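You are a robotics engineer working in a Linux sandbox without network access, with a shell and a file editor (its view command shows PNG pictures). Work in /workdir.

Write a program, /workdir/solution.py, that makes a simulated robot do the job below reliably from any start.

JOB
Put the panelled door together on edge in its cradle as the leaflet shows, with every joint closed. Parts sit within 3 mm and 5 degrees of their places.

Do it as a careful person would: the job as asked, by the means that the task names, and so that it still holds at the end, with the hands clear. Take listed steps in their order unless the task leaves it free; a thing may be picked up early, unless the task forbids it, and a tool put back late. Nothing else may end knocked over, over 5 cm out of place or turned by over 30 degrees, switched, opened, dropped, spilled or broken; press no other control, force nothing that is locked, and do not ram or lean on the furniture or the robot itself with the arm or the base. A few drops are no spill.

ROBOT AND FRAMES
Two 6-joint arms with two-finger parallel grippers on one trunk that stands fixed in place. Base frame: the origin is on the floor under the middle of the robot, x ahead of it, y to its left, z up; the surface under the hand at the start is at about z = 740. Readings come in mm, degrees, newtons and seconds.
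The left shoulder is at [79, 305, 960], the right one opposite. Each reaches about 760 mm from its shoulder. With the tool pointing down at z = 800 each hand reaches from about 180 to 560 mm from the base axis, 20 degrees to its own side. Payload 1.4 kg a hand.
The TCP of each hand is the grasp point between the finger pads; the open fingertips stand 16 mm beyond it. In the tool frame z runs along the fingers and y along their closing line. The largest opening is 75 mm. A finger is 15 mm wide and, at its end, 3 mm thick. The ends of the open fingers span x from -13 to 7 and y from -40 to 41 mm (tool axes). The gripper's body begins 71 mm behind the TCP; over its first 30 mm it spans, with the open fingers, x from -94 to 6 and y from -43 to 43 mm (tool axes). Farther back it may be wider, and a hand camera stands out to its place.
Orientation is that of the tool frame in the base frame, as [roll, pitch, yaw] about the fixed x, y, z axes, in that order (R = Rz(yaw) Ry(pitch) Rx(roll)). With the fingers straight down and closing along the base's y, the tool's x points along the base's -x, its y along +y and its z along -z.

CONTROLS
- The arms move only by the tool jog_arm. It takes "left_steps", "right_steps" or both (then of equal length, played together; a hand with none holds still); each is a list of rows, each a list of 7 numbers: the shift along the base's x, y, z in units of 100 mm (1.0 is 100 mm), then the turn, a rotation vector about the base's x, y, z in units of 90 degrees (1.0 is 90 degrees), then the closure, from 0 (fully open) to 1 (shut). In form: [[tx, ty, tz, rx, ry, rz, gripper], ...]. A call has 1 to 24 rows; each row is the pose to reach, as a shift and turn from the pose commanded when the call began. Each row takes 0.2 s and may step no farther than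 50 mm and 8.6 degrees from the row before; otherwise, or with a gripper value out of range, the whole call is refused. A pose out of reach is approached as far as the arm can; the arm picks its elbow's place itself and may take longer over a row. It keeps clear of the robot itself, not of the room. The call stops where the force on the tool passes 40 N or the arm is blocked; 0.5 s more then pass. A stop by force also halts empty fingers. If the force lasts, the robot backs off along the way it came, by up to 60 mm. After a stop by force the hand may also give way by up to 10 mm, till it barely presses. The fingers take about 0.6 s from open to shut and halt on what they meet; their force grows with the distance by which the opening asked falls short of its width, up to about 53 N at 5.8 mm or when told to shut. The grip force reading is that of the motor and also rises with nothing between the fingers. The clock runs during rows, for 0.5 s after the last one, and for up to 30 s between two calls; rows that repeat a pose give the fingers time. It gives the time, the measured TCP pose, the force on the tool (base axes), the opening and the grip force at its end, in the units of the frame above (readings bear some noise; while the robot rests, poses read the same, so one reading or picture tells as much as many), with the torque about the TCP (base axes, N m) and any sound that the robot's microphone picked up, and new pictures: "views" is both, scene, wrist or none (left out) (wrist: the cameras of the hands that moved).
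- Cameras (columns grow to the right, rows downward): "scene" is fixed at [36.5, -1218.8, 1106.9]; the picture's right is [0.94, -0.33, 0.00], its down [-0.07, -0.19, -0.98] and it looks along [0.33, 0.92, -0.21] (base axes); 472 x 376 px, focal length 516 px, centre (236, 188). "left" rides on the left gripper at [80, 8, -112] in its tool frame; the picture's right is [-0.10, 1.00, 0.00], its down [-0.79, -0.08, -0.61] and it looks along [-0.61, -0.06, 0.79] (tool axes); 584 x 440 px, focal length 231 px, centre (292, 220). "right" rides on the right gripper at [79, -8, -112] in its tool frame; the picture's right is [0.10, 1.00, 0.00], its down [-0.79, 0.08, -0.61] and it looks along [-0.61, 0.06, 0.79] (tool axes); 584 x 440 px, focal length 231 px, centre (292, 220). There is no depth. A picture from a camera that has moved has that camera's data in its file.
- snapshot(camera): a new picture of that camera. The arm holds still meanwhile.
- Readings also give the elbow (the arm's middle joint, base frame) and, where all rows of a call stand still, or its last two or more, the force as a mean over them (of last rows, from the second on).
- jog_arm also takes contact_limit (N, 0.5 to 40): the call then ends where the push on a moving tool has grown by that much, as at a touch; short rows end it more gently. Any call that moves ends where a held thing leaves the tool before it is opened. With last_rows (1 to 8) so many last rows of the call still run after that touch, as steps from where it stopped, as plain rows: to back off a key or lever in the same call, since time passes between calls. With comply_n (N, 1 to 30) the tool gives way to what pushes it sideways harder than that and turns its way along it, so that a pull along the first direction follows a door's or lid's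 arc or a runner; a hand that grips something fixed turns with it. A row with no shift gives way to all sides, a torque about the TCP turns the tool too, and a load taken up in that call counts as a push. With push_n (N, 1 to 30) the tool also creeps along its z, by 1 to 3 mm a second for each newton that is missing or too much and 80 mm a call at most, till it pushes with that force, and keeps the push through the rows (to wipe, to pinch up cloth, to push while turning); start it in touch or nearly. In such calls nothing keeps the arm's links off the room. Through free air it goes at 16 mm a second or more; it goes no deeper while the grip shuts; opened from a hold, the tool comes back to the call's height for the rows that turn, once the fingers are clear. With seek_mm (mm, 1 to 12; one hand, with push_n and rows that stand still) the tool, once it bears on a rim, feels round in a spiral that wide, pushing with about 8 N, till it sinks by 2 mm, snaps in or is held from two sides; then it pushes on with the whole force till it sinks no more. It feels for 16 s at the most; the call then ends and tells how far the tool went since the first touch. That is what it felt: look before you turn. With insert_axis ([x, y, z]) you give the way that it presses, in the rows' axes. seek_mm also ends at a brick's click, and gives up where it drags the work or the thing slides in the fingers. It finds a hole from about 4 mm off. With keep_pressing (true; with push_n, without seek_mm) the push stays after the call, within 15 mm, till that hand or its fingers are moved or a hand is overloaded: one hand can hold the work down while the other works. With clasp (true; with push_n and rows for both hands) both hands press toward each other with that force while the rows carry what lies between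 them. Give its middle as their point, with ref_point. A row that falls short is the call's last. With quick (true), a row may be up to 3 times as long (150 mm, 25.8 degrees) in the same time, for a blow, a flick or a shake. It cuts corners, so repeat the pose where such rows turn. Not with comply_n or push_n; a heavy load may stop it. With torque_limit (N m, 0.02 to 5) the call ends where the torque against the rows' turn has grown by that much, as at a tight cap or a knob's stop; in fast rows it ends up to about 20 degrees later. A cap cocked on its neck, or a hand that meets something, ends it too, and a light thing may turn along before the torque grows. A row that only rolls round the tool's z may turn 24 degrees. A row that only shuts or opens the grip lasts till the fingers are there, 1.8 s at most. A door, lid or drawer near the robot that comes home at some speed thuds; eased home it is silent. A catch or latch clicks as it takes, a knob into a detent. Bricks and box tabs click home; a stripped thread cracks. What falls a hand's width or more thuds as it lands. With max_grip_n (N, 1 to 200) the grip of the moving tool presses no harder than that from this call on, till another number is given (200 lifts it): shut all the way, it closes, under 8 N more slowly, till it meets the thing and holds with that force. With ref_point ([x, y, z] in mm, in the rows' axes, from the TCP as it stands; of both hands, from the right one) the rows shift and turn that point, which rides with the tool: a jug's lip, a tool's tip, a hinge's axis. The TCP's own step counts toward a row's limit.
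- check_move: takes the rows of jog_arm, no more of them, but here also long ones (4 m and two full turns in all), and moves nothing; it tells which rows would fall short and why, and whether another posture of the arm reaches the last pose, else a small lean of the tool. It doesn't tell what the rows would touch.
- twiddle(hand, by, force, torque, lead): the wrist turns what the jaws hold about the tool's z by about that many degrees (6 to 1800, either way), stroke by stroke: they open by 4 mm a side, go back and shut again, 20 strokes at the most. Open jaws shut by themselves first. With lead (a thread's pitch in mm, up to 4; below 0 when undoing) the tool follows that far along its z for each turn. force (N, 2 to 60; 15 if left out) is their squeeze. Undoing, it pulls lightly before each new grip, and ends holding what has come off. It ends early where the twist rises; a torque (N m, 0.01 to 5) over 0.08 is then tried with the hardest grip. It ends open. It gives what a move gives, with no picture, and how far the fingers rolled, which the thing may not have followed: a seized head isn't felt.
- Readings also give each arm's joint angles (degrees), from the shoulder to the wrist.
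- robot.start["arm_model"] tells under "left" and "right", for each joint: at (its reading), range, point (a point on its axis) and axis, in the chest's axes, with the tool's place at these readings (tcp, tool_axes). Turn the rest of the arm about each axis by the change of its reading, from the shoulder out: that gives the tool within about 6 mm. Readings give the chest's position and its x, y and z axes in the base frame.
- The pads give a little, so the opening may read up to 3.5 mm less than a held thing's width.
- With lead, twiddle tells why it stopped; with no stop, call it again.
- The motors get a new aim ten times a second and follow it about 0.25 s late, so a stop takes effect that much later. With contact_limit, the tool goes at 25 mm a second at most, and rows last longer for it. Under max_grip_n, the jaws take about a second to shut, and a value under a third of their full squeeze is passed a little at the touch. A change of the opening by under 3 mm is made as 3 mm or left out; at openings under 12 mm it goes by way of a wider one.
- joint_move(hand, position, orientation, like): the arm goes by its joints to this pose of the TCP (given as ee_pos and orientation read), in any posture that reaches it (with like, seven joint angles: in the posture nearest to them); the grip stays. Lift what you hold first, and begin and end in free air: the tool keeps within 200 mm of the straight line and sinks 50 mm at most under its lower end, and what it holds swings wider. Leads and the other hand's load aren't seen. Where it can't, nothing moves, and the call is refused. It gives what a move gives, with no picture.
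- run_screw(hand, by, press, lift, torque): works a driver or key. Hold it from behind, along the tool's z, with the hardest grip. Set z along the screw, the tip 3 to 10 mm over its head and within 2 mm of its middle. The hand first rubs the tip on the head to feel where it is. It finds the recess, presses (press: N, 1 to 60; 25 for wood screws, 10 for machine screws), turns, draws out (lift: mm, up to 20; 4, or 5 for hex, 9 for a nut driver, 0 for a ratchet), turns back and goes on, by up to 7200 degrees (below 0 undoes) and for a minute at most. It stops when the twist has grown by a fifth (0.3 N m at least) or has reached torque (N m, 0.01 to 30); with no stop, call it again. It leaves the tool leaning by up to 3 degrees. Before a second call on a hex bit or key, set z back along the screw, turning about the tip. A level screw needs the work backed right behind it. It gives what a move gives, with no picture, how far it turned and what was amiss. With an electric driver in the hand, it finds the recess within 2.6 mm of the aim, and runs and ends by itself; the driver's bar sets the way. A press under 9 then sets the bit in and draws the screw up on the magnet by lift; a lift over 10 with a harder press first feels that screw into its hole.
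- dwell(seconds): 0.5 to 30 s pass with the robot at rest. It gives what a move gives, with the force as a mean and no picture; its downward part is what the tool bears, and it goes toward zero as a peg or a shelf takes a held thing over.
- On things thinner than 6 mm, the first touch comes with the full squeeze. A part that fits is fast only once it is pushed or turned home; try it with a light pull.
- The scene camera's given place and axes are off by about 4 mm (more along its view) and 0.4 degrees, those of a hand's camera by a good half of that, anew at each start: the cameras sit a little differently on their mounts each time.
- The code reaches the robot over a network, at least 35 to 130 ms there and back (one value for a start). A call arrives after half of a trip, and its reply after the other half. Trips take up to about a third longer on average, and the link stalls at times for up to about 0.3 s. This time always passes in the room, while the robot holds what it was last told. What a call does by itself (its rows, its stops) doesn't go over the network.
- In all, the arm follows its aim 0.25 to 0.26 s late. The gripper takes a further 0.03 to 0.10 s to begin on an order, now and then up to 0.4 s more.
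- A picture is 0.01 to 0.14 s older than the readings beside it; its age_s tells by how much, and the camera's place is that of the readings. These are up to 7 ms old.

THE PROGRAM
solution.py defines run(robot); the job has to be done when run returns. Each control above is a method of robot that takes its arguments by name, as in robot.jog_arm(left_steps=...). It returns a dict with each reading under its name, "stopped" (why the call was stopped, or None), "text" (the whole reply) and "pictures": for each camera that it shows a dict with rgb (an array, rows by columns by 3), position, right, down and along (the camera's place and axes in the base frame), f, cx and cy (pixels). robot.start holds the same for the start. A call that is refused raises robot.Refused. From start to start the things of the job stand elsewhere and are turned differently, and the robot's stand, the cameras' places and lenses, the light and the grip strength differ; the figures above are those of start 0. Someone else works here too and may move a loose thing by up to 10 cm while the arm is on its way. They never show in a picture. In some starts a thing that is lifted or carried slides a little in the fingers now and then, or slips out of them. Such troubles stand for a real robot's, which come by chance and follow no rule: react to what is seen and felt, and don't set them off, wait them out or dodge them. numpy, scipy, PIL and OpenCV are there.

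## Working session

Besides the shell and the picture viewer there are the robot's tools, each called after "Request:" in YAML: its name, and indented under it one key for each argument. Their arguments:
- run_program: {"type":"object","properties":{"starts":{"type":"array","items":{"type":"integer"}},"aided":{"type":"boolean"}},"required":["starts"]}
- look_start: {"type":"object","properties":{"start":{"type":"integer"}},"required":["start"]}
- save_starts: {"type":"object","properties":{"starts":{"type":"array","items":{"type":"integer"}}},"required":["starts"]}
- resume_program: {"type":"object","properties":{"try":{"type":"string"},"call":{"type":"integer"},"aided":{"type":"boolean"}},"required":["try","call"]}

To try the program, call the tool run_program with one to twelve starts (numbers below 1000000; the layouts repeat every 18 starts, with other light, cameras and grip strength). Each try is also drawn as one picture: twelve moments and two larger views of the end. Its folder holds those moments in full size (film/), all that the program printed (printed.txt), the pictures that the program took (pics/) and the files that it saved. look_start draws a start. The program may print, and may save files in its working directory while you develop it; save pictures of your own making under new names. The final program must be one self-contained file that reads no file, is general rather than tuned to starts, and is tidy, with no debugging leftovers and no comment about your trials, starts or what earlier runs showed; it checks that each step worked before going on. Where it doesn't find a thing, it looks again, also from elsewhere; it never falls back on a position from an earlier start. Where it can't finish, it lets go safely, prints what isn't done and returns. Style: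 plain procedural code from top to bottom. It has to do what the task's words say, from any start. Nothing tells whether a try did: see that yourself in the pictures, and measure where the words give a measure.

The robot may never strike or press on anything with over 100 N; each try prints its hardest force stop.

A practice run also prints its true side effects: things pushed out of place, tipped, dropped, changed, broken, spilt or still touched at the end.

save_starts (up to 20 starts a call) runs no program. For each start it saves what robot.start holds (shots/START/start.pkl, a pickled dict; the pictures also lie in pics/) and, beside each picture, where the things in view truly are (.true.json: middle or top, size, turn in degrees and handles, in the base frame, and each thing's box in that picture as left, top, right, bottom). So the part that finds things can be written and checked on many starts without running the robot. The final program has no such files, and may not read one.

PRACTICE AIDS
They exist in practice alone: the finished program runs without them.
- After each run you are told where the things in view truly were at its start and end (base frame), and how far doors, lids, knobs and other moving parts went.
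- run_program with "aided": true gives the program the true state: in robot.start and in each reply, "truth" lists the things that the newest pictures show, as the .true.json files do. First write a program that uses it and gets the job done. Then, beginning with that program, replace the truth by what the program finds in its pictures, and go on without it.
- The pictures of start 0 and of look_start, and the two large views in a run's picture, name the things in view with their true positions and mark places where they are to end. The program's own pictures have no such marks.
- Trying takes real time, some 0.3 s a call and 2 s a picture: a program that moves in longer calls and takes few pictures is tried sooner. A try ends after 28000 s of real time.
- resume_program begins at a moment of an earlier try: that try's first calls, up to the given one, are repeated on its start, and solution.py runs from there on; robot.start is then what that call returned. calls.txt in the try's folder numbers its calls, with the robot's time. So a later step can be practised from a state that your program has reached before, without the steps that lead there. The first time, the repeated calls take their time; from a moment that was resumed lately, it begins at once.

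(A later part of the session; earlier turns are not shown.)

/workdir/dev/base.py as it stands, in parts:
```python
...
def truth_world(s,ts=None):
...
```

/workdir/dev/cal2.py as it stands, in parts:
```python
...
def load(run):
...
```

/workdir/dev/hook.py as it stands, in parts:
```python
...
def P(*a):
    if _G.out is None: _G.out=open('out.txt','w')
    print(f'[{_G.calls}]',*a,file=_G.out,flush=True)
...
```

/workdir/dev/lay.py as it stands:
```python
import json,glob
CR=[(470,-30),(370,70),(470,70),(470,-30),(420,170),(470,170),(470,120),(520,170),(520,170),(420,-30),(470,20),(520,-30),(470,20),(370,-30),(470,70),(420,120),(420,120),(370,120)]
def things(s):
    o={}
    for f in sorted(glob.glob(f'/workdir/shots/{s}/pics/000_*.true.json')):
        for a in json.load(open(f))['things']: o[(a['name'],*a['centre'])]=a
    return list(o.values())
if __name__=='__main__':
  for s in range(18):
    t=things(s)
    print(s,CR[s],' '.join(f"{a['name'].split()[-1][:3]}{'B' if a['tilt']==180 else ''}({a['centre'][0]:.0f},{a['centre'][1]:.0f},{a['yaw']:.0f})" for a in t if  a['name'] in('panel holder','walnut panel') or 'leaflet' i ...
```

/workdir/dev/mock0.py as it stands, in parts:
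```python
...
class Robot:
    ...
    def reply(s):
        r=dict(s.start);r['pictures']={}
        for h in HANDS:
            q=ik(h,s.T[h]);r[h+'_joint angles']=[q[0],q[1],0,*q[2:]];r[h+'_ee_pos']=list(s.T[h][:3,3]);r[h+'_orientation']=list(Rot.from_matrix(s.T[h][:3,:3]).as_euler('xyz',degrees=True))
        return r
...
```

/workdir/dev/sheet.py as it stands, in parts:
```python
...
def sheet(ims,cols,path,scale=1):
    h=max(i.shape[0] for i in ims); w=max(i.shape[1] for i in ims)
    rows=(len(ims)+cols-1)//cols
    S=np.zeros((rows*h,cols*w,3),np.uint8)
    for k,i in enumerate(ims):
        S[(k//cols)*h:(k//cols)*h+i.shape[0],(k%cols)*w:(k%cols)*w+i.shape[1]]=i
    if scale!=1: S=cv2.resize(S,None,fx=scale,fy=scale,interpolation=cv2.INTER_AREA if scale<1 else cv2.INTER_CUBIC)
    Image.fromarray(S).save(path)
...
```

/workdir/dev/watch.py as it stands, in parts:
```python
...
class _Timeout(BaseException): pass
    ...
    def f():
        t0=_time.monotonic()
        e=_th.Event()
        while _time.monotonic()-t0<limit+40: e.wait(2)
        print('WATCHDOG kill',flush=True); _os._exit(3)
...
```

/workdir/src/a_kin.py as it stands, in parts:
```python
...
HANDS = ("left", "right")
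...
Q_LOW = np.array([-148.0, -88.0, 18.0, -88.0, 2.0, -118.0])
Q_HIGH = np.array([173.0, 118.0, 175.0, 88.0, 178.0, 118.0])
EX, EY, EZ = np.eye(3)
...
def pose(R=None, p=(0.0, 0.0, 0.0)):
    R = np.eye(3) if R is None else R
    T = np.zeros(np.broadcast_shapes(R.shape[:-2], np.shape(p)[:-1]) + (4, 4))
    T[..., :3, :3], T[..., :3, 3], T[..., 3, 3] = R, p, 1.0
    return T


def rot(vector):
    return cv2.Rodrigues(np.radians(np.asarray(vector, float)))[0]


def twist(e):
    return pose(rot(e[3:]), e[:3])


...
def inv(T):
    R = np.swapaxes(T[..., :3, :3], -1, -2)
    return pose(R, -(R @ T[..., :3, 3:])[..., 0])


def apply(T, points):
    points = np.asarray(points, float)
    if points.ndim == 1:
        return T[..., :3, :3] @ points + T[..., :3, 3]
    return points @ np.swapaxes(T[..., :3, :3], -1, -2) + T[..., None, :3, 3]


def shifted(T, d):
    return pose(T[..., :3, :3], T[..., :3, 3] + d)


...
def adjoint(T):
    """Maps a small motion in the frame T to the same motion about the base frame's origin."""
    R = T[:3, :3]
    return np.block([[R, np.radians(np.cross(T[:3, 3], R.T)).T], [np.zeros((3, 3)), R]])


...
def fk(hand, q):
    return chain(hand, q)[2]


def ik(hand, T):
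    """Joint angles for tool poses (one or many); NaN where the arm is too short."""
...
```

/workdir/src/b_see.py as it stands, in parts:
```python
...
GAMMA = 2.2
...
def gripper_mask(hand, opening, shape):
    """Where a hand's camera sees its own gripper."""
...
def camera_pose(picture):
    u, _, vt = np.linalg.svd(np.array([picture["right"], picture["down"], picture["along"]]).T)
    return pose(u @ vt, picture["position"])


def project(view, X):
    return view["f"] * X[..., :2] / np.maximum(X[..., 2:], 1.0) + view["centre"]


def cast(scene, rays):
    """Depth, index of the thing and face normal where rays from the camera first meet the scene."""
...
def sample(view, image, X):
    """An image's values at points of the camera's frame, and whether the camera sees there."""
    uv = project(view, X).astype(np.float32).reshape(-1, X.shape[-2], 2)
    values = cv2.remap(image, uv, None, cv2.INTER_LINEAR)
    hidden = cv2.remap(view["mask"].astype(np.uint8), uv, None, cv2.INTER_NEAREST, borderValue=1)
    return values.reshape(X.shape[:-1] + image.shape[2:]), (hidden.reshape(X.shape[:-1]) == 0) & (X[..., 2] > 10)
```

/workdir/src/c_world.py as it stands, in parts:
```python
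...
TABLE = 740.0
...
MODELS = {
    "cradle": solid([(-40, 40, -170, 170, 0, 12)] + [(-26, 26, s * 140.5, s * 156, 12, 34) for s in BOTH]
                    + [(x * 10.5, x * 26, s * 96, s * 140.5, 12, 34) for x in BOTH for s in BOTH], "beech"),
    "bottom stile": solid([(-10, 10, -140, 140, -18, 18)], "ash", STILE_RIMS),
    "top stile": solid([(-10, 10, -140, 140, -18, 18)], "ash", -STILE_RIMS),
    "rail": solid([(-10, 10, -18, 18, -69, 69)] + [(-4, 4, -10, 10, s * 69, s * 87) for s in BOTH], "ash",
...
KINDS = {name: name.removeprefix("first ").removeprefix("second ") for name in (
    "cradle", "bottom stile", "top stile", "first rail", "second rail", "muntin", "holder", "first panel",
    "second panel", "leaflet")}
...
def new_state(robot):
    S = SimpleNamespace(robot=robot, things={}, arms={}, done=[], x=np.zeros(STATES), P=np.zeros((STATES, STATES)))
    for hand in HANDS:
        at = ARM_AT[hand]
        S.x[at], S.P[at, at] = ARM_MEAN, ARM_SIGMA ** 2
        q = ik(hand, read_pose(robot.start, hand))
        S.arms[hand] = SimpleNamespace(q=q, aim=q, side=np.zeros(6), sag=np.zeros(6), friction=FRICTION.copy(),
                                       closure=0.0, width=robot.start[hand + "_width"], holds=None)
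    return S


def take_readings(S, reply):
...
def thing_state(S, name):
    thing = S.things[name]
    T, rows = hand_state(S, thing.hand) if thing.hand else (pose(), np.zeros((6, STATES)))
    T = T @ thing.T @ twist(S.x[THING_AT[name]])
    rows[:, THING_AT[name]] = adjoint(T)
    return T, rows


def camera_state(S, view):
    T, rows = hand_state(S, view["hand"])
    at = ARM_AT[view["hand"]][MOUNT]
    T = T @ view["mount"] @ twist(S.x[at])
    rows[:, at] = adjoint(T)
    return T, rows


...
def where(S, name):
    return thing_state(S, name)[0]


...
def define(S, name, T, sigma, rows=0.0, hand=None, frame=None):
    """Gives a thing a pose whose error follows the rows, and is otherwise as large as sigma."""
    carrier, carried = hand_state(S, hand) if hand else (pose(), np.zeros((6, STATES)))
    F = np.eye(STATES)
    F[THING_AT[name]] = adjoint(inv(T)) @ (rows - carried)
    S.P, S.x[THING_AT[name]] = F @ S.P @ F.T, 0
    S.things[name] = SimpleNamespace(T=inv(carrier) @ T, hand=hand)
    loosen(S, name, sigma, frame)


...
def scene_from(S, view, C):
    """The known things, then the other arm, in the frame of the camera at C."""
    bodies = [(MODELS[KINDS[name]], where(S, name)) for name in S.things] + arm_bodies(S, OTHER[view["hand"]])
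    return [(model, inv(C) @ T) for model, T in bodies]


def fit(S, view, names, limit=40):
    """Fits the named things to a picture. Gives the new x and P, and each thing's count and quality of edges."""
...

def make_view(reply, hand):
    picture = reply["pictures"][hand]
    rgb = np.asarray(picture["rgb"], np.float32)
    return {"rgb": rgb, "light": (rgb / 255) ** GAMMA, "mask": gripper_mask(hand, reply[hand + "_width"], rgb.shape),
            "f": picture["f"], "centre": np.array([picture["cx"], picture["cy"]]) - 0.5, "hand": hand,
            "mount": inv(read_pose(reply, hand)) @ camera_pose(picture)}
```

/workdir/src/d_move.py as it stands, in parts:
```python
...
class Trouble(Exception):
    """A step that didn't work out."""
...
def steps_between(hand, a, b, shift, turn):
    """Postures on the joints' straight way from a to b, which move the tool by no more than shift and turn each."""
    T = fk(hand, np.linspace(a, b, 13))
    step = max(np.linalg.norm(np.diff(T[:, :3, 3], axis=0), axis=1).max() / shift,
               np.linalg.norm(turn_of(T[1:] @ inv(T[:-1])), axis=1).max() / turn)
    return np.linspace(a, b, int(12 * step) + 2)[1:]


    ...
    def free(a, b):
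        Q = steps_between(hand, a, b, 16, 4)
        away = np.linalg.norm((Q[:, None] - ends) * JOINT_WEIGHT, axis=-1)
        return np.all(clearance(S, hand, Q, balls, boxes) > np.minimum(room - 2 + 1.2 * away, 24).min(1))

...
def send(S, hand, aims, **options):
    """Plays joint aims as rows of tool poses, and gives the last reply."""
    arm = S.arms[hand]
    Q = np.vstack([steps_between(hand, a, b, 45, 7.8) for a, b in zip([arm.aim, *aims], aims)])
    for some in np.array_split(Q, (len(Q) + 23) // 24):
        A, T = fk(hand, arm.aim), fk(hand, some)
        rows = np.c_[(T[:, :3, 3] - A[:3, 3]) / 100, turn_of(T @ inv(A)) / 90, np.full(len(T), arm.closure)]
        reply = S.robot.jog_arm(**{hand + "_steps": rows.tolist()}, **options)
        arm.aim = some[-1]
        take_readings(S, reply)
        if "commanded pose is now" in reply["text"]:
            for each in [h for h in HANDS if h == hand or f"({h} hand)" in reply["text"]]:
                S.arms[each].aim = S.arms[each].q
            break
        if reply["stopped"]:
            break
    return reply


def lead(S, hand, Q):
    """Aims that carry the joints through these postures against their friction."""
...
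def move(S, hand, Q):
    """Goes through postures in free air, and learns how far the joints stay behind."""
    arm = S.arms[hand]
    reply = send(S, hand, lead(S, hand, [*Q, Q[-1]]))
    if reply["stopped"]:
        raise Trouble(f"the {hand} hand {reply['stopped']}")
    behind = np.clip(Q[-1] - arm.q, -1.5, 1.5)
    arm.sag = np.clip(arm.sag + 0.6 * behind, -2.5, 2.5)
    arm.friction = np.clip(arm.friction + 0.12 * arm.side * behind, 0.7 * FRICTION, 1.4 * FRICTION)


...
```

```bash
cd /workdir; python3 - <<'E'
p='src/d_move.py';s=open(p).read()
s=s.replace('''    Q = np.vstack([steps_between(hand, a, b, 45, 7.8) for a, b in zip([arm.aim, *aims], aims)])
''','''    aims = np.clip(aims, Q_LOW + 0.3, Q_HIGH - 0.3)
    Q = np.vstack([steps_between(hand, a, b, 45, 7.8) for a, b in zip([arm.aim, *aims], aims)])
''')
s=s.replace('''        if "commanded pose is now" in reply["text"]:
            for each in [h for h in HANDS if h == hand or f"({h} hand)" in reply["text"]]:
                S.arms[each].aim = S.arms[each].q
            break
        if reply["stopped"]:
            break
    return reply
''','''        if reply["stopped"] or "out of reach" in reply["text"]:
            for each in [h for h in HANDS if h == hand or f"({h} hand)" in reply["text"]]:
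                S.arms[each].aim = S.arms[each].q
            return reply["stopped"] or "is out of reach"
    return None
''')
s=s.replace('"""Plays joint aims as rows of tool poses, and gives the last reply."""','"""Plays joint aims as rows of tool poses. Tells why the hand stopped, if it did."""')
s=s.replace('''    reply = send(S, hand, lead(S, hand, [*Q, Q[-1]]))
    if reply["stopped"]:
        raise Trouble(f"the {hand} hand {reply['stopped']}")
''','''    stopped = send(S, hand, lead(S, hand, [*Q, Q[-1], Q[-1]]))
    if stopped:
        raise Trouble(f"the {hand} hand {stopped}")
''')
open(p,'w').write(s)
p='src/c_world.py';s=open(p).read()
s=s.replace('''closure=0.0, width=robot.start[hand + "_width"], holds=None)''','''closure=0.0, width=robot.start[hand + "_width"], holds=None,
                                       mount=inv(fk(hand, q)) @ camera_pose(robot.start["pictures"][hand]))''')
s=s.replace('''T = T @ view["mount"] @ twist(S.x[at])''','''T = T @ S.arms[view["hand"]].mount @ twist(S.x[at])''')
s=s[:s.index('def make_view')].rstrip()+'\n'
s=s.replace('''SimpleNamespace(T=inv(carrier) @ T, hand=hand)''','''SimpleNamespace(T=inv(carrier) @ T, hand=hand)''')
open(p,'w').write(s)
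E
cat > src/e_find.py <<'E'


# ---------------------------------------------------------------- finding things, and following them

CELL = 3.0
GRID = np.stack(np.meshgrid(np.arange(180, 840, CELL), np.arange(-600, 760, CELL), [TABLE]), -1)[:, :, 0]
PANELS = ("first panel", "second panel")
STILES = ("bottom stile", "top stile")
RAILS = ("first rail", "second rail")
POOR_FIT = {"cradle": 0.45, "bottom stile": 0.4, "top stile": 0.4, "rail": 0.3, "muntin": 0.3, "panel": 0.22,
            "holder": 0.35, "leaflet": 0.2}


def take_view(S, hand):
    """A new picture, with the arm's posture at that moment."""
    picture, arm = S.robot.snapshot(camera=hand)["pictures"][hand], S.arms[hand]
    arm.q = ik(hand, camera_pose(picture) @ inv(arm.mount))
    rgb = np.asarray(picture["rgb"], np.float32)
    return {"rgb": rgb, "light": (rgb / 255) ** GAMMA, "mask": gripper_mask(hand, arm.width, rgb.shape),
            "f": picture["f"], "centre": np.array([picture["cx"], picture["cy"]]) - 0.5, "hand": hand}


def stuff_maps(S, view):
    """How much each pixel looks like wood, like walnut and like paper, judged against the green table top."""
    rgb = cv2.GaussianBlur(view["rgb"], (0, 0), 0.7)
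    redness = (rgb[..., 0] - rgb[..., 1]) / (rgb.sum(-1) + 30)
    X = apply(inv(camera_state(S, view)[0]), GRID[40:-40:3, 15:-40:3])
    values, seen = sample(view, np.dstack([redness, rgb]), X)
    values = values[seen] if seen.sum() > 30 else np.dstack([redness, rgb]).reshape(-1, 4)
    red, *table = np.median(values[values[:, 0] <= np.percentile(values[:, 0], 55)], 0)
    wood = np.clip((redness - red) / max(-red, 0.03) / 0.45 - 0.7, 0, 1)
    walnut = np.clip((redness - red - 0.08) / 0.04, 0, 1) * np.clip(4.5 - 4 * rgb[..., 1] / table[1], 0, 1)
    paper = np.clip(rgb[..., 2] / table[2] / 0.25 - 5, 0, 1) * np.clip((rgb[..., 2] / (rgb[..., 0] + 1) - 0.66) / 0.08, 0, 1)
    paper = cv2.morphologyEx(paper, cv2.MORPH_CLOSE, np.ones((9, 9), np.uint8))
    return {"wood": wood.astype(np.float32), "walnut": walnut.astype(np.float32), "paper": paper.astype(np.float32)}


def footprints(S, view, stuff, heights):
    """For each cell of the table: whether that stuff shows over it at all these heights, and whether this is known."""
    if stuff not in view:
        view.update(stuff_maps(S, view))
    X = apply(inv(camera_state(S, view)[0]), GRID + np.multiply.outer(heights, EZ)[:, None, None])
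    values, seen = sample(view, view[stuff], X)
    value = np.where(seen, values, 1).min(0)
    known = (seen.all(0) | (value < 0.3)) & (np.abs(X[0, ..., :2]).max(-1) < 1.5 * X[0, ..., 2])
    for name in [name for name, thing in S.things.items() if not thing.hand]:
        model = MODELS[KINDS[name]]
        corners = np.stack(np.meshgrid(*zip(model["low"][0] - 3, model["high"][0] + 3)), -1).reshape(-1, 3)
        cells = (apply(where(S, name), corners) - GRID[0, 0])[:, :2] / CELL
        if name != "leaflet":
            cv2.fillConvexPoly(value, cv2.convexHull(np.round(cells).astype(np.int32)), 0)
    return np.dstack([value * known, known]).astype(np.float32)


def rectangles(cells, width, length, yaws, open_behind=False):
    """Poses on the table, best first, at which a rectangle (width along x) is filled and has a free margin."""
    inner = np.array([width, length]) / CELL // 2 * 2 + 1
    outer = inner + (8 - 4 * open_behind, 8)
    middle, found = np.array(cells.shape[1::-1]) / 2, []
    for yaw in yaws:
        R = rot(yaw * EZ)[:2, :2]
        size = (np.abs(R.T) @ middle * 2).astype(int)
        turned_cells = cv2.warpAffine(cells, np.c_[R, middle - R @ size / 2], tuple(size.tolist()),
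                                      flags=cv2.INTER_LINEAR | cv2.WARP_INVERSE_MAP)
        core, whole = (cv2.boxFilter(turned_cells, -1, (int(w), int(h)), anchor=(int(a), int(h // 2)), normalize=False,
                                     borderType=cv2.BORDER_CONSTANT)
                       for (w, h), a in ((inner, inner[0] // 2), (outer, inner[0] // 2 + 4)))
        ring = whole - core
        score = (core[..., 0] / (0.3 * inner.prod() + 0.7 * core[..., 1])
                 - (ring[..., 0] + 0.2 * (outer.prod() - inner.prod() - ring[..., 1])) / (outer.prod() - inner.prod()) * 1.3)
        peaks = np.argwhere((score > 0.5) & (score == cv2.dilate(score, np.ones((9, 9), np.uint8))))[:20]
        found += [(score[i, j], yaw, GRID[0, 0, :2] + CELL * (middle + R @ ((j, i) - size / 2))) for i, j in peaks]
    kept = []
    for score, yaw, place in sorted(found, key=lambda f: -f[0]):
        if all(np.any(np.abs(apply(inv(T), (*place, TABLE))[:2]) > (width / 2 + 10, length / 2)) for _, T in kept):
            kept.append((score, pose(rot(yaw * EZ), (*place, TABLE))))
    return kept[:4]
E
cat > dev/t7.py <<'E'
exec(open('/workdir/dev/base.py').read())
class Replay:
    def __init__(s,run):
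        s.L=pickle.load(open(run+'/log.pkl','rb'));n=int(run.split('start')[1]);s.n=n
        s.start=pickle.load(open(f'/workdir/shots/{n%18}/start.pkl','rb'))
    def views(s,S):
        for l in s.L:
            if l['name']=='snapshot':
                s.cur=l['reply'];h=l['args']['camera']
                for k,a in pickle.loads(l['S'])['arms'].items(): S.arms[k].side=a.side;S.arms[k].aim=a.q
                yield h
            else: take_readings(S,l['reply'])
    def snapshot(s,camera): return s.cur
if __name__=='__main__':
  ims=[]
  for run in sorted(glob.glob('runs/008_*')):
    R=Replay(run);S=new_state(R);W=truth_world(R.n)
    for k,h in enumerate(R.views(S)):
        v=take_view(S,h);t=time.time();o=''
        for nm,stuff,hs,w,l,ys,ob in(('cradle','wood',(1,12),80,340,range(-20,21,4),0),('stile','wood',(2,34),20,280,range(0,180,3),0),('stick','wood',(2,18),34,144,range(0,180,5),0),('panel','walnut',(40,95,150),63,100,range(0,180,6),0),('leaflet','paper',(8,50),40,420,range(-24,25,4),1)):
            c=footprints(S,v,stuff,hs)
            for sc,T in rectangles(c,w,l,ys,ob):
                d=min([np.linalg.norm(T[:2,3]-X[:2,3]) for n,X in W.items() if nm in n or nm=='stick' and n[-4:] in('rail','ntin') or nm=='panel' and n=='holder'] or [0])
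                o+=f' {nm[:4]}{sc:.2f}'+('!' if d>45 else '')+(f'({T[0,3]:.0f},{T[1,3]:.0f})' if nm=='leaflet' else '')
        if k in(0,1,2,5): print(R.n,k,f'{time.time()-t:.1f}s',o)
        if k==1: ims.append((255*np.dstack([v['wood'],v['paper'],v['walnut']])*~v['mask'][...,None]).astype('u1')[::-1,::-1])
  sheet(ims,4,'dev/s.png',.7)
E
python3 dev/t7.py
```

```text
19 0 0.7s  crad0.69 stil0.78 stil0.64 stic0.72! stic0.67! stic0.67! stic0.63!
19 1 0.7s  crad0.79 crad0.61! stil0.65 stic0.71!
19 2 0.7s  crad0.79 crad0.56! stic0.74! stic0.53 stic0.52! stic0.51 leaf0.53(500,74)
19 5 0.7s  stic0.51 pane0.58
20 0 0.8s  crad0.60! crad0.51 stil0.51! stic0.61! stic0.60! stic0.58! stic0.55!
20 1 0.8s  crad0.52! stil0.51 stic0.67! stic0.64! stic0.51! leaf0.57(697,27)
20 2 0.8s  crad0.56 leaf0.54(679,15)
20 5 0.7s  crad0.71 stic0.76 stic0.54 pane0.58!
22 0 0.7s  crad0.58 stic0.69! stic0.66! stic0.58! stic0.55!
22 1 0.7s  crad0.56 stic0.74! stic0.66! leaf0.60(619,329)
22 2 0.7s  crad0.64 stic0.56! leaf0.63(614,315)
22 5 0.7s  stic0.66! stic0.53 stic0.52! leaf0.56(713,467)
25 0 0.7s  crad0.58! crad0.54! crad0.53 stil0.68 stil0.66 stic0.71! stic0.65! stic0.59! pane0.50!
25 1 0.7s  stil0.63 stil0.59 stic0.65! stic0.63! stic0.52! pane0.54 leaf0.56(744,243)
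25 2 0.7s  crad0.76 leaf0.60(702,231)
25 5 0.9s  crad0.65 stic0.72 stic0.54 stic0.51 pane0.57
27 0 0.9s  crad0.66 stil0.59 stil0.54 stic0.78! stic0.73! stic0.71! stic0.56!
27 1 0.8s  crad0.73 stil0.66 stil0.57 stic0.78! stic0.73! stic0.69! stic0.51!
27 2 0.8s  crad0.66 stil0.61 stil0.57! stic0.75! stic0.67! stic0.64! pane0.57! pane0.54!
27 5 0.8s  crad0.76 stil0.54! stic0.62! stic0.61! stic0.59! stic0.58 pane0.56
28 0 0.9s  crad0.67! crad0.64 stil0.87 stil0.66 stil0.51! stic0.75! stic0.68! stic0.64! stic0.61!
28 1 0.8s  stil0.85 stil0.72 stic0.74! stic0.73! stic0.72! stic0.72!
28 2 0.8s  stil0.53! stil0.51! stic0.66! stic0.63! stic0.59! stic0.58! leaf0.56(692,152)
28 5 0.7s  crad0.83 crad0.53! stic0.71 stic0.68 stic0.51 pane0.67!
29 0 0.8s  crad0.57! stil0.69 stil0.51 stic0.75! stic0.70! stic0.66! stic0.54! pane0.54!
29 1 0.8s  stil0.72 stil0.66 stic0.75! stic0.70! stic0.69! stic0.67! leaf0.54(624,14)
29 2 0.7s  crad0.52 stil0.64 stil0.57 stic0.75! stic0.53 leaf0.71(631,8)
29 5 0.7s  crad0.54 stil0.67 stic0.70! stic0.65 stic0.64! stic0.63! pane0.50 leaf0.61(631,7)
31 0 0.7s  crad0.66 stil0.65 stil0.62 stic0.77! stic0.74! stic0.72! stic0.72! leaf0.57(574,28)
31 1 0.7s  crad0.80 crad0.71! stil0.51 stic0.83! stic0.67! leaf0.60(568,32)
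31 2 0.7s  crad0.71 crad0.56! stic0.53! leaf0.62(568,32)
31 5 0.8s  crad0.71 stil0.69! stic0.58! stic0.50! pane0.56 pane0.54 pane0.50! leaf0.67(605,38)
32 0 0.8s  crad0.71 crad0.60! stil0.80 stil0.72 stil0.50! stic0.71! stic0.70! stic0.68! stic0.65!
32 1 0.8s  crad0.61 stil0.69 stil0.63 stic0.71! stic0.62! leaf0.60(643,139)
32 2 0.8s  crad0.68 stic0.72! stic0.65! leaf0.68(631,127)
32 5 0.7s  crad0.65 stic0.65 stic0.57! stic0.56 stic0.56 pane0.64
35 0 0.7s  crad0.73 stil0.76 stil0.65! stil0.52! stic0.73! stic0.70! stic0.70! stic0.51 pane0.50!
35 1 0.7s  crad0.79 stic0.64! pane0.54! leaf0.63(575,215)
35 2 0.7s  stic0.70 stic0.60! stic0.55 leaf0.56(567,233)
35 5 0.8s  crad0.55! stic0.76 stic0.64 stic0.51
```

View /workdir/dev/s.png

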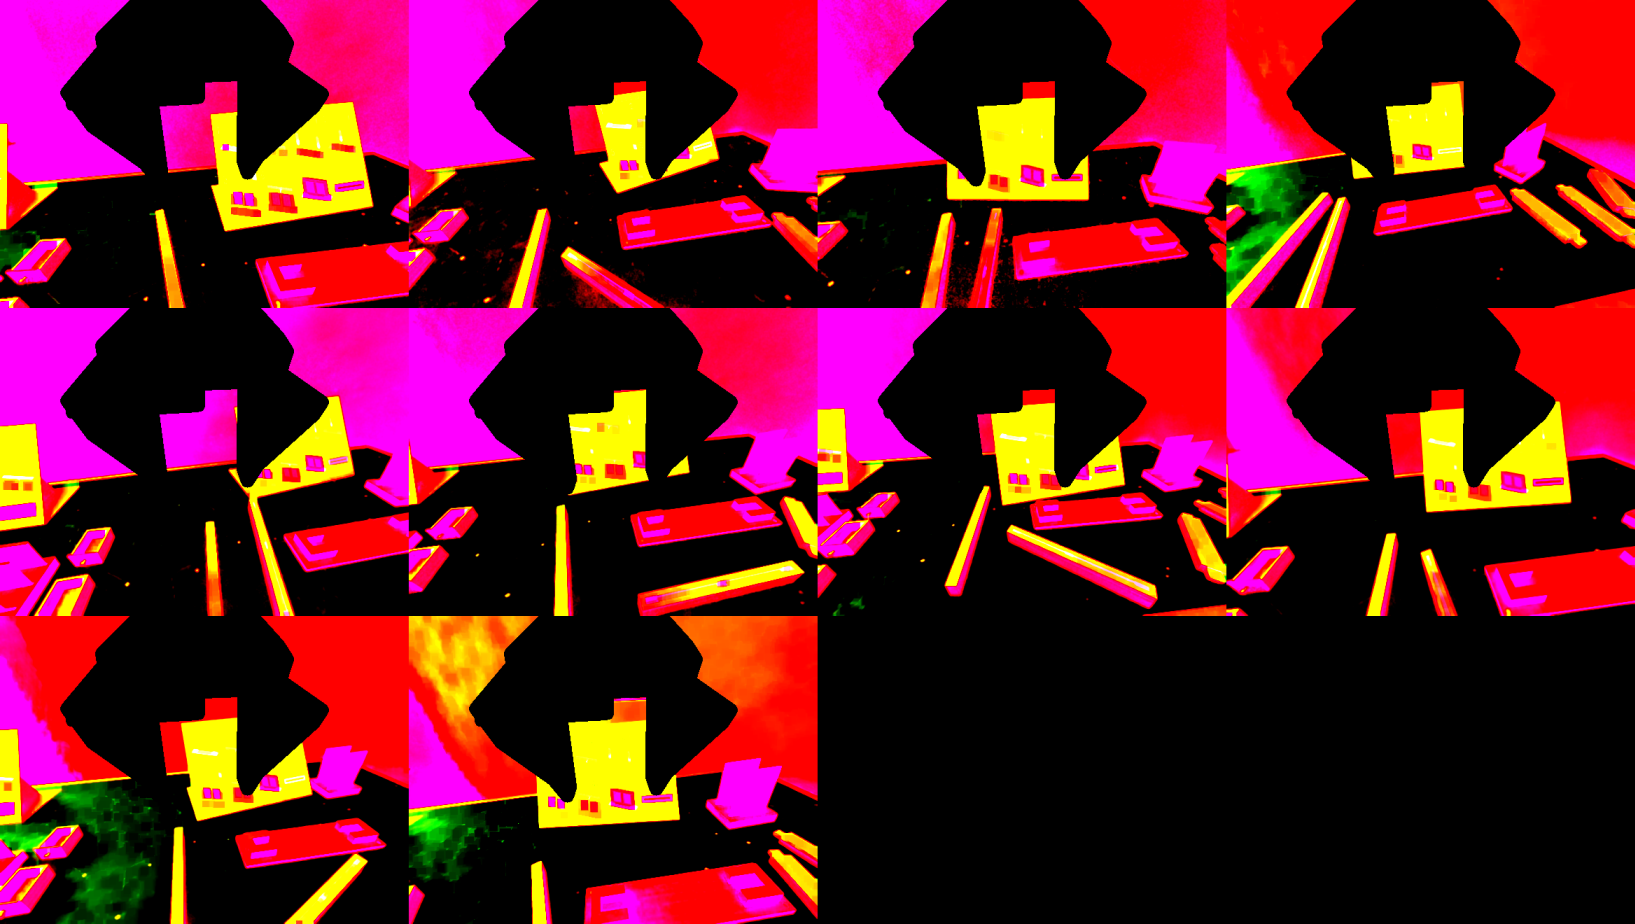

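```bash
cd /workdir; python3 - <<'E'
p='src/e_find.py';s=open(p).read()
s=s[:s.index('def stuff_maps')]
s+='''def stuff_maps(S, view):
    """How much each pixel looks like wood and like paper, judged against the green table top."""
    rgb = cv2.GaussianBlur(view["rgb"], (0, 0), 0.6)
    redness = (rgb[..., 0] - rgb[..., 1]) / (rgb.sum(-1) + 30)
    X = apply(inv(camera_state(S, view)[0]), GRID[40:-40:3, 15:-40:3])
    values, seen = sample(view, np.dstack([redness, rgb]), X)
    values = values[seen] if seen.sum() > 30 else np.dstack([redness, rgb]).reshape(-1, 4)
    red, _, _, blue = np.median(values[values[:, 0] <= np.percentile(values[:, 0], 55)], 0)
    wood = np.clip((redness - red) / max(-red, 0.03) / 0.35 - 1.6, 0, 1)
    paper = np.clip(rgb[..., 2] / blue / 0.25 - 5, 0, 1) * np.clip((rgb[..., 2] / (rgb[..., 0] + 1) - 0.66) / 0.08, 0, 1)
    paper = cv2.morphologyEx(paper * wood, cv2.MORPH_CLOSE, np.ones((9, 9), np.uint8))
    return {"wood": wood.astype(np.float32), "paper": paper.astype(np.float32)}


def footprints(S, view, stuff, height):
    """For each cell of the table, whether that stuff shows over it both low and high; a half where it is hidden."""
    if stuff not in view:
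        view.update(stuff_maps(S, view))
    X = apply(inv(camera_state(S, view)[0]), GRID + np.multiply.outer((1, height), EZ)[:, None, None])
    values, seen = sample(view, view[stuff], X)
    cells = np.where(seen & (np.abs(X[..., :2]).max(-1) < 1.5 * X[..., 2]), values, np.float32(0.5)).min(0)
    for name in [name for name, thing in S.things.items() if not thing.hand and name != "leaflet"]:
        model = MODELS[KINDS[name]]
        corners = np.stack(np.meshgrid(*zip(model["low"][0] - 3, model["high"][0] + 3)), -1).reshape(-1, 3)
        outline = (apply(where(S, name), corners) - GRID[0, 0])[:, :2] / CELL
        cv2.fillConvexPoly(cells, cv2.convexHull(np.round(outline).astype(np.int32)), 0)
    return cells


def rectangles(cells, width, length, yaws, shaded):
    """Poses on the table, best first, where a rectangle (width along x) is filled and its margins are free.

    With shaded, one long side may be filled too, since the thing hides the table there."""
    w, h = round(width / CELL), round(length / CELL)
    middle, found = np.array(cells.shape[1::-1]) / 2, []
    for yaw in yaws:
        R = rot(yaw * EZ)[:2, :2]
        size = (np.abs(R.T) @ middle * 2).astype(int) + (w, h)
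        sums = cv2.integral(cv2.warpAffine(cells, np.c_[R, middle - R @ size / 2], tuple(size.tolist()), borderValue=0.5,
                                           flags=cv2.INTER_LINEAR | cv2.WARP_INVERSE_MAP), sdepth=cv2.CV_32F)

        def mean(x0, x1, y0, y1):
            a, b, c, d = (sums[y + 5:y - h - 6, x + 5:x - w - 6] for y in (y0, y1) for x in (x0, x1))
            return (a + d - b - c) / ((x1 - x0) * (y1 - y0))

        sides, ends = (mean(-5, -1, 0, h), mean(w + 1, w + 5, 0, h)), (mean(0, w, -5, -1), mean(0, w, h + 1, h + 5))
        score = mean(0, w, 0, h) - (np.minimum(*sides) * 0.7 if shaded else sum(sides) * 0.45) - 0.35 * sum(ends)
        peaks = np.argwhere((score > 0.42) & (score == cv2.dilate(score, np.ones((9, 9), np.uint8))))[:20]
        found += [(score[i, j], yaw, GRID[0, 0, :2] + CELL * (middle + R @ ((j + 4.5 + w / 2, i + 4.5 + h / 2) - size / 2)))
                  for i, j in peaks]
    kept = []
    for score, yaw, place in sorted(found, key=lambda f: -f[0]):
        if all(np.any(np.abs(apply(inv(T), (*place, TABLE))[:2]) > (width / 2 + 10, length / 2)) for _, T in kept):
            kept.append((score, pose(rot(yaw * EZ), (*place, TABLE))))
    return kept[:4]
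'''
open(p,'w').write(s)
s=open('dev/t7.py').read()
s=s.replace("(('cradle','wood',(1,12),80,340,range(-20,21,4),0),('stile','wood',(2,34),20,280,range(0,180,3),0),('stick','wood',(2,18),34,144,range(0,180,5),0),('panel','walnut',(40,95,150),63,100,range(0,180,6),0),('leaflet','paper',(8,50),40,420,range(-24,25,4),1))","(('cradle','wood',12,80,340,range(-20,21,4),0),('stile','wood',35,20,280,range(0,180,3),0),('stick','wood',19,34,172,range(0,180,5),0),('holder','wood',24,96,130,range(0,180,6),1),('leaflet','paper',40,40,420,range(-24,25,4),1))").replace("v['walnut']","0*v['wood']")
open('dev/t7.py','w').write(s)
E
python3 dev/t7.py
```

```text
19 0 0.4s  crad0.62 stil0.69 stil0.64 stic0.53! stic0.50! stic0.49! hold0.61! hold0.54 hold0.52! hold0.50! leaf0.45(517,65)
19 1 0.4s  crad0.58 stil0.54 stic0.51! stic0.43! hold0.64! hold0.52! hold0.45! hold0.43! leaf0.44(514,68) leaf0.43(618,73)
19 2 0.4s  crad0.59 stic0.42 hold0.81 hold0.60! hold0.56! hold0.50! leaf0.62(507,76)
19 5 0.4s  hold0.94 hold0.63! hold0.48! hold0.46!
20 0 0.4s  crad0.42 stil0.73 stil0.73 stil0.48! stic0.69 stic0.59! stic0.59! stic0.47! hold0.80 hold0.65! hold0.62! hold0.61!
20 1 0.5s  crad0.49 stil0.51 stil0.42 stic0.63! stic0.61! hold0.80! hold0.70! hold0.65! hold0.64! leaf0.51(700,26)
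20 2 0.5s  crad0.70 stic0.64 stic0.61 stic0.48! hold0.74 hold0.68! hold0.62! hold0.53! leaf0.43(677,18)
20 5 0.5s  crad0.49 stic0.49 hold0.81 hold0.49! hold0.48! hold0.47! leaf0.57(780,260) leaf0.57(645,47)
22 0 0.4s  crad0.75 stil0.70 stil0.63 stic0.62! stic0.58! stic0.52 stic0.50! hold0.77 hold0.64! hold0.62! hold0.56!
22 1 0.4s  crad0.62 stil0.50! stil0.49 stic0.62! stic0.60! hold0.76 hold0.64! hold0.62! hold0.59! leaf0.49(617,316)
22 2 0.5s  crad0.59 stic0.59 stic0.48 hold0.69 hold0.68! hold0.63! hold0.62! leaf0.49(616,313)
22 5 0.5s  hold0.82 hold0.63! hold0.52! hold0.47!
25 0 0.4s  crad0.43 stil0.94 stil0.73 stil0.51! stic0.76 stic0.61! stic0.57! stic0.55 hold0.50! hold0.44! hold0.43! hold0.43!
25 1 0.4s  crad0.46 stil0.68 stil0.64 stil0.47! stic0.60! stic0.60! stic0.60 stic0.49! hold0.84 hold0.65! hold0.63! hold0.52! leaf0.46(754,244)
25 2 0.4s  crad0.84 stil0.50! stil0.45! stic0.86 stic0.85 stic0.59! stic0.46! hold0.78 hold0.60! hold0.51! hold0.49! leaf0.73(712,224)
25 5 0.4s  crad0.50! stil0.47! stil0.44! stic0.91 stic0.89 stic0.83 hold0.84 hold0.54! hold0.48! hold0.47! leaf0.80(730,254)
27 0 0.5s  crad0.63 stil0.88 stil0.46 stic0.70! stic0.53! stic0.47! hold0.81! hold0.60! hold0.55! hold0.55!
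27 1 0.4s  crad0.65 stil0.56! stil0.46 stic0.49! hold0.67! hold0.61! hold0.50! hold0.47! leaf0.43(723,-214)
27 2 0.5s  crad0.62 stil0.50 stic0.58 stic0.53! stic0.48! stic0.46! hold0.84! hold0.67! hold0.62! hold0.60!
27 5 0.4s  crad0.66 stic0.42! hold0.85 hold0.58! hold0.52! hold0.46! leaf0.47(627,-17) leaf0.45(740,200)
28 0 0.4s  crad0.64 stil0.86 stil0.48! stil0.47 stic0.91 stic0.50! stic0.47! stic0.44! hold0.75 hold0.64! hold0.55! hold0.53!
28 1 0.4s  crad0.49 stil0.82 stil0.48 stic0.68 stic0.51! stic0.47! stic0.47! hold0.87! hold0.66! hold0.63! hold0.62!
28 2 0.4s  crad0.53 stil0.49! stil0.46! stic0.73! stic0.69! stic0.50! stic0.46! hold0.72! hold0.63! hold0.62! hold0.61! leaf0.51(706,113)
28 5 0.4s  crad0.77 stic0.70 stic0.50! hold0.91! hold0.57! hold0.55! hold0.49! leaf0.71(602,95) leaf0.48(710,273) leaf0.44(658,266) leaf0.43(737,82)
29 0 0.4s  crad0.46 stil0.95 stil0.48! stil0.48 stic0.88 stic0.61! stic0.55! stic0.45! hold0.82 hold0.64! hold0.63! hold0.55!
29 1 0.4s  crad0.67 stil0.92 stil0.67 stic0.80 stic0.63! stic0.63! stic0.60! hold0.84 hold0.65! hold0.64! hold0.64! leaf0.55(632,13)
29 2 0.4s  crad0.73 stil0.49 stil0.48 stil0.44! stil0.42! stic0.89 stic0.83 stic0.66 stic0.55! hold0.64 hold0.62! hold0.60! hold0.58! leaf0.62(638,7)
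29 5 0.4s  crad0.63 stil0.49 stil0.49! stil0.43! stil0.42! stic0.85 stic0.83 stic0.81 stic0.54! hold0.85 hold0.63! hold0.55! hold0.52! leaf0.69(638,10) leaf0.48(776,248)
31 0 0.4s  crad0.63 stil0.64 stil0.50 stic0.55! hold0.69! hold0.66! hold0.62! hold0.61 leaf0.54(581,26)
31 1 0.4s  crad0.53 stic0.57! hold0.64! hold0.53! hold0.48! hold0.46! leaf0.65(576,30) leaf0.45(686,-76)
31 2 0.5s  crad0.49 hold0.76 hold0.60! hold0.57! hold0.57! leaf0.70(576,33)
31 5 0.4s  crad0.62 stil0.43! stic0.53! stic0.43! hold0.88 hold0.64! hold0.62! hold0.60! leaf0.66(616,42)
32 0 0.4s  crad0.62 stil0.97 stil0.83 stic0.49! stic0.49! stic0.48! stic0.44! hold0.66! hold0.64 hold0.60! hold0.52!
32 1 0.4s  crad0.59 stil0.53! stil0.51 stic0.49! stic0.48! stic0.45! hold0.64! hold0.61! hold0.61! hold0.54 leaf0.55(648,135)
32 2 0.4s  crad0.81 stic0.50! hold0.68! hold0.61! hold0.60! hold0.60! leaf0.70(638,127)
32 5 0.4s  crad0.63 stic0.43! hold0.80 hold0.61! hold0.51! hold0.49! leaf0.67(675,130)
35 0 0.4s  crad0.84 stil0.63 stil0.47! stic0.81 stic0.71 stic0.61! stic0.52! hold0.62 hold0.62! hold0.61! hold0.53!
35 1 0.4s  crad0.62 stic0.46! hold0.80 hold0.63! hold0.57! hold0.56! leaf0.73(586,225)
35 2 0.4s  stic0.83 stic0.83 hold0.79 hold0.64! hold0.44! hold0.43! leaf0.59(575,231)
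35 5 0.4s  stic0.59 stic0.49 stic0.42! hold0.82 hold0.60! hold0.48! hold0.47!
```

```bash
cd /workdir; cat >> src/e_find.py <<'E'


def groove_shade(S, view, name, face):
    """How much darker the middle line of a part's narrow face is than its flanks; NaN if the view doesn't tell."""
    model, C = MODELS[KINDS[name]], camera_state(S, view)[0]
    half, T = model["high"][0], inv(C) @ where(S, name)
    along = np.cross(EX, face)
    X = apply(T, face * half + np.linspace(-0.9, 0.9, 30)[:, None] * along * half + np.array([0, -6.6, 6.6])[:, None, None] * EX)
    values, seen = sample(view, view["light"], X)
    uv = project(view, X)
    step = uv[0, -1] - uv[0, 0]
    apart = np.abs((uv[1] - uv[2]) @ (step[1], -step[0])) / np.linalg.norm(step)
    clear = cast(scene_from(S, view, C), X[0] / X[0, :, 2:])[0] > X[0, :, 2] - 1
    use = seen.all(0) & clear & (apart > 3.2)
    if use.sum() < 8:
        return np.nan
    shade = np.log(values[:, use].sum(-1) + 0.01)
    return np.median(np.minimum(shade[1], shade[2]) - shade[0])


def guess(S, view, places):
    """Fits things that a view shows near these poses. Gives the quality of the fit, and the state with them in it."""
    trial = SimpleNamespace(**{**vars(S), "things": dict(S.things), "x": S.x.copy(), "P": S.P.copy()})
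    (first, T), *others = places.items()
    C, rows = camera_state(S, view)
    centre, ray = pose(None, T[:3, 3]), T[:3, 3] - C[:3, 3]
    rows = adjoint(inv(centre)) @ rows
    rows[:3] -= np.outer(ray / ray[2], rows[2])
    rows[3:5] = 0
    define(trial, first, T, (5, 5, 0.15, 0.1, 0.1, 3), adjoint(centre) @ rows)
    for name, T in others:
        define(trial, name, T, (0.7, 0.7, 0.2, 0.4, 0.4, 0.4), thing_state(trial, first)[1])
    trial.x, trial.P, seen = fit(trial, view, list(places), 20)
    count = sum(n for n, _ in seen.values())
    return sum(n * quality for n, quality in seen.values()) / (count + 6), trial


def adopt(S, trial):
    S.things, S.x, S.P = trial.things, trial.x, trial.P


def layouts(S, shape, T):
    """The sets of missing things, with their poses, that may make a footprint at T."""
    flat = T @ pose(rot(90 * EX) @ rot(90 * EZ), 10 * EZ)
    if shape == "holder":
        return [{"holder": T, **{name: T @ pose(None, (x, 0, 83)) for name, x in zip(PANELS, (-26, 26))}}]
    if shape == "stick":
        return [{name: flat} for name in ("muntin", next((name for name in RAILS if name not in S.things), RAILS[0]))]
    if shape == "stile":
        return [{name: shifted(T, 18 * EZ)} for name in STILES]
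    return [{shape: T @ pose(rot(30 * EY), (-20, 0, 0)) if shape == "leaflet" else T}]


SHAPES = {  # stuff, height, width, length, yaws, the things that have it
    "cradle": ("wood", 12, 80, 340, range(-24, 25, 4), ("cradle",)),
    "stile": ("wood", 35, 20, 280, range(0, 180, 3), STILES),
    "holder": ("wood", 24, 96, 130, range(-90, 90, 6), ("holder",)),
    "stick": ("wood", 19, 34, 172, range(0, 180, 5), RAILS + ("muntin",)),
    "leaflet": ("paper", 40, 40, 420, range(-28, 29, 4), ("leaflet",)),
}
E
cat > dev/t8.py <<'E'
exec(open('/workdir/dev/t7.py').read().split("if __name__")[0])
D={k:[] for k in SHAPES};G=[]
for run in sorted(glob.glob('runs/008_*')):
    R=Replay(run);S=new_state(R);W=truth_world(R.n)
    for k,h in enumerate(R.views(S)):
        v=take_view(S,h)
        K=SimpleNamespace(**{**vars(S),'things':{},'x':S.x.copy(),'P':S.P.copy()})
        for n,T in W.items(): define(K,n,T,(3,3,.1,.1,.1,.5) if n=='cradle' else (.5,.5,.2,.2,.2,.4))
        K.x,K.P,q=fit(K,v,list(W));M=camera_state(K,v)[0]@inv(camera_state(S,v)[0])
        for n in RAILS+('muntin',)+STILES:
            for f in ((EZ,) if n in STILES else (EY,-EY)):
                g=groove_shade(K,v,n,f)
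                if g==g: G.append((n=='muntin' or n=='bottom stile' or n in RAILS and f[1]<0,n[-5:],g))
        if k%2: continue
        for nm,(stuff,hs,w,l,ys,names) in SHAPES.items():
            for sc,T in rectangles(footprints(S,v,stuff,hs),w,l,ys,nm in('holder','leaflet')):
                res=[(guess(S,v,p),list(p)[0]) for p in layouts(S,nm,T)]
                (q,tr),n=max(res,key=lambda r:r[0][0])
                p=(camera_state(K,v)[0]@inv(camera_state(tr,v)[0])@where(tr,n))[:3,3]
                d,m=min([(np.linalg.norm(p[:2]-where(K,m)[:2,3]),m) for m in names if m in W] or [(0,n)])
                D[nm].append((d<18,sc,q,KINDS[m]==KINDS[n],p))
for nm,L in D.items():
    for ok in(1,0): print(nm,ok,np.sort([l[2] for l in L if l[0]==ok])[::1 if ok else -1][:28].round(2),sum(l[0]==ok for l in L))
print('wrong kind',[(round(l[2],2)) for l in D['stick'] if l[0] and not l[3]],[(round(l[2],2)) for l in D['stile'] if l[0] and not l[3]])
for k in(' rail','untin','stile'):
    for t in(1,0): 
        a=[g for a,b,g in G if a==t and b==k]
        if a: print(k,t,len(a),np.percentile(a,[0,5,10,25,50,75,90,95,100]))
E
time python3 dev/t8.py
```

```text
cradle 1 [0.54 0.57 0.58 0.66 0.66 0.66 0.67 0.67 0.68 0.69 0.69 0.7  0.7  0.71 0.71 0.74 0.74 0.76 0.76 0.76 0.77 0.77 0.77 0.78 0.79 0.79 0.79 0.8 ] 35
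cradle 0 [0.48] 1
stile 1 [0.63 0.66 0.67 0.67 0.68 0.68 0.68 0.69 0.7  0.71 0.71 0.71 0.74 0.75 0.77 0.77 0.79 0.8  0.81 0.81 0.82 0.82 0.84 0.89 0.92 0.93 0.94 0.99] 29
stile 0 [0.71 0.5  0.41 0.38 0.38 0.36 0.35 0.33 0.31 0.31 0.31 0.3  0.3  0.29 0.27 0.27 0.26 0.26 0.24 0.23 0.22 0.22 0.21 0.18] 24
holder 1 [0.19 0.4  0.5  0.5  0.53 0.54 0.54 0.55 0.56 0.57 0.58 0.58 0.58 0.6  0.61 0.62 0.62 0.62 0.63 0.63 0.65 0.69] 22
holder 0 [0.28 0.26 0.26 0.26 0.26 0.25 0.25 0.24 0.24 0.23 0.23 0.22 0.22 0.22 0.22 0.22 0.22 0.22 0.21 0.21 0.21 0.21 0.21 0.21 0.21 0.21 0.21 0.2 ] 135
stick 1 [0.35 0.38 0.39 0.44 0.47 0.48 0.5  0.51 0.51 0.51 0.52 0.53 0.54 0.55 0.55 0.55 0.56 0.56 0.57 0.57 0.57 0.58 0.58 0.59 0.59 0.59 0.61 0.62] 54
stick 0 [0.74 0.7  0.65 0.64 0.64 0.61 0.58 0.58 0.55 0.52 0.52 0.52 0.52 0.51 0.5  0.5  0.49 0.46 0.46 0.46 0.45 0.45 0.43 0.42 0.42 0.42 0.41 0.4 ] 63
leaflet 1 [0.1  0.11 0.13 0.14 0.14 0.15 0.18 0.19 0.2  0.22 0.33 0.39 0.43 0.47 0.48 0.54 0.55 0.56 0.56 0.59 0.59 0.59 0.6  0.61 0.63 0.65 0.66 0.67] 32
leaflet 0 [] 0
wrong kind [np.float64(0.83), np.float64(0.47), np.float64(0.76), np.float64(0.79), np.float64(0.57), np.float64(0.55)] [np.float64(1.0), np.float64(0.89), np.float64(0.63), np.float64(0.71), np.float64(0.68), np.float64(0.84), np.float64(0.8), np.float64(0.82), np.float64(0.82), np.float64(0.74), np.float64(0.68), np.float64(0.94), np.float64(0.92), np.float64(0.81)]
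 rail 1 13 [-0.3  -0.04  0.21  0.68  0.74  0.86  0.92  0.97  1.03]
 rail 0 55 [-0.44 -0.31 -0.28 -0.18 -0.11 -0.06 -0.02 -0.01  0.04]
untin 1 36 [-0.06  0.18  0.32  0.47  0.85  1.03  1.19  1.25  1.4 ]
stile 1 50 [0.53 0.61 0.7  0.78 1.06 1.77 2.41 2.68 3.32]
stile 0 40 [-0.04 -0.03 -0.03 -0.02 -0.01 -0.    0.01  0.01  0.02]
real	0m56.404s
user	1m47.845s
sys	0m0.896s
```

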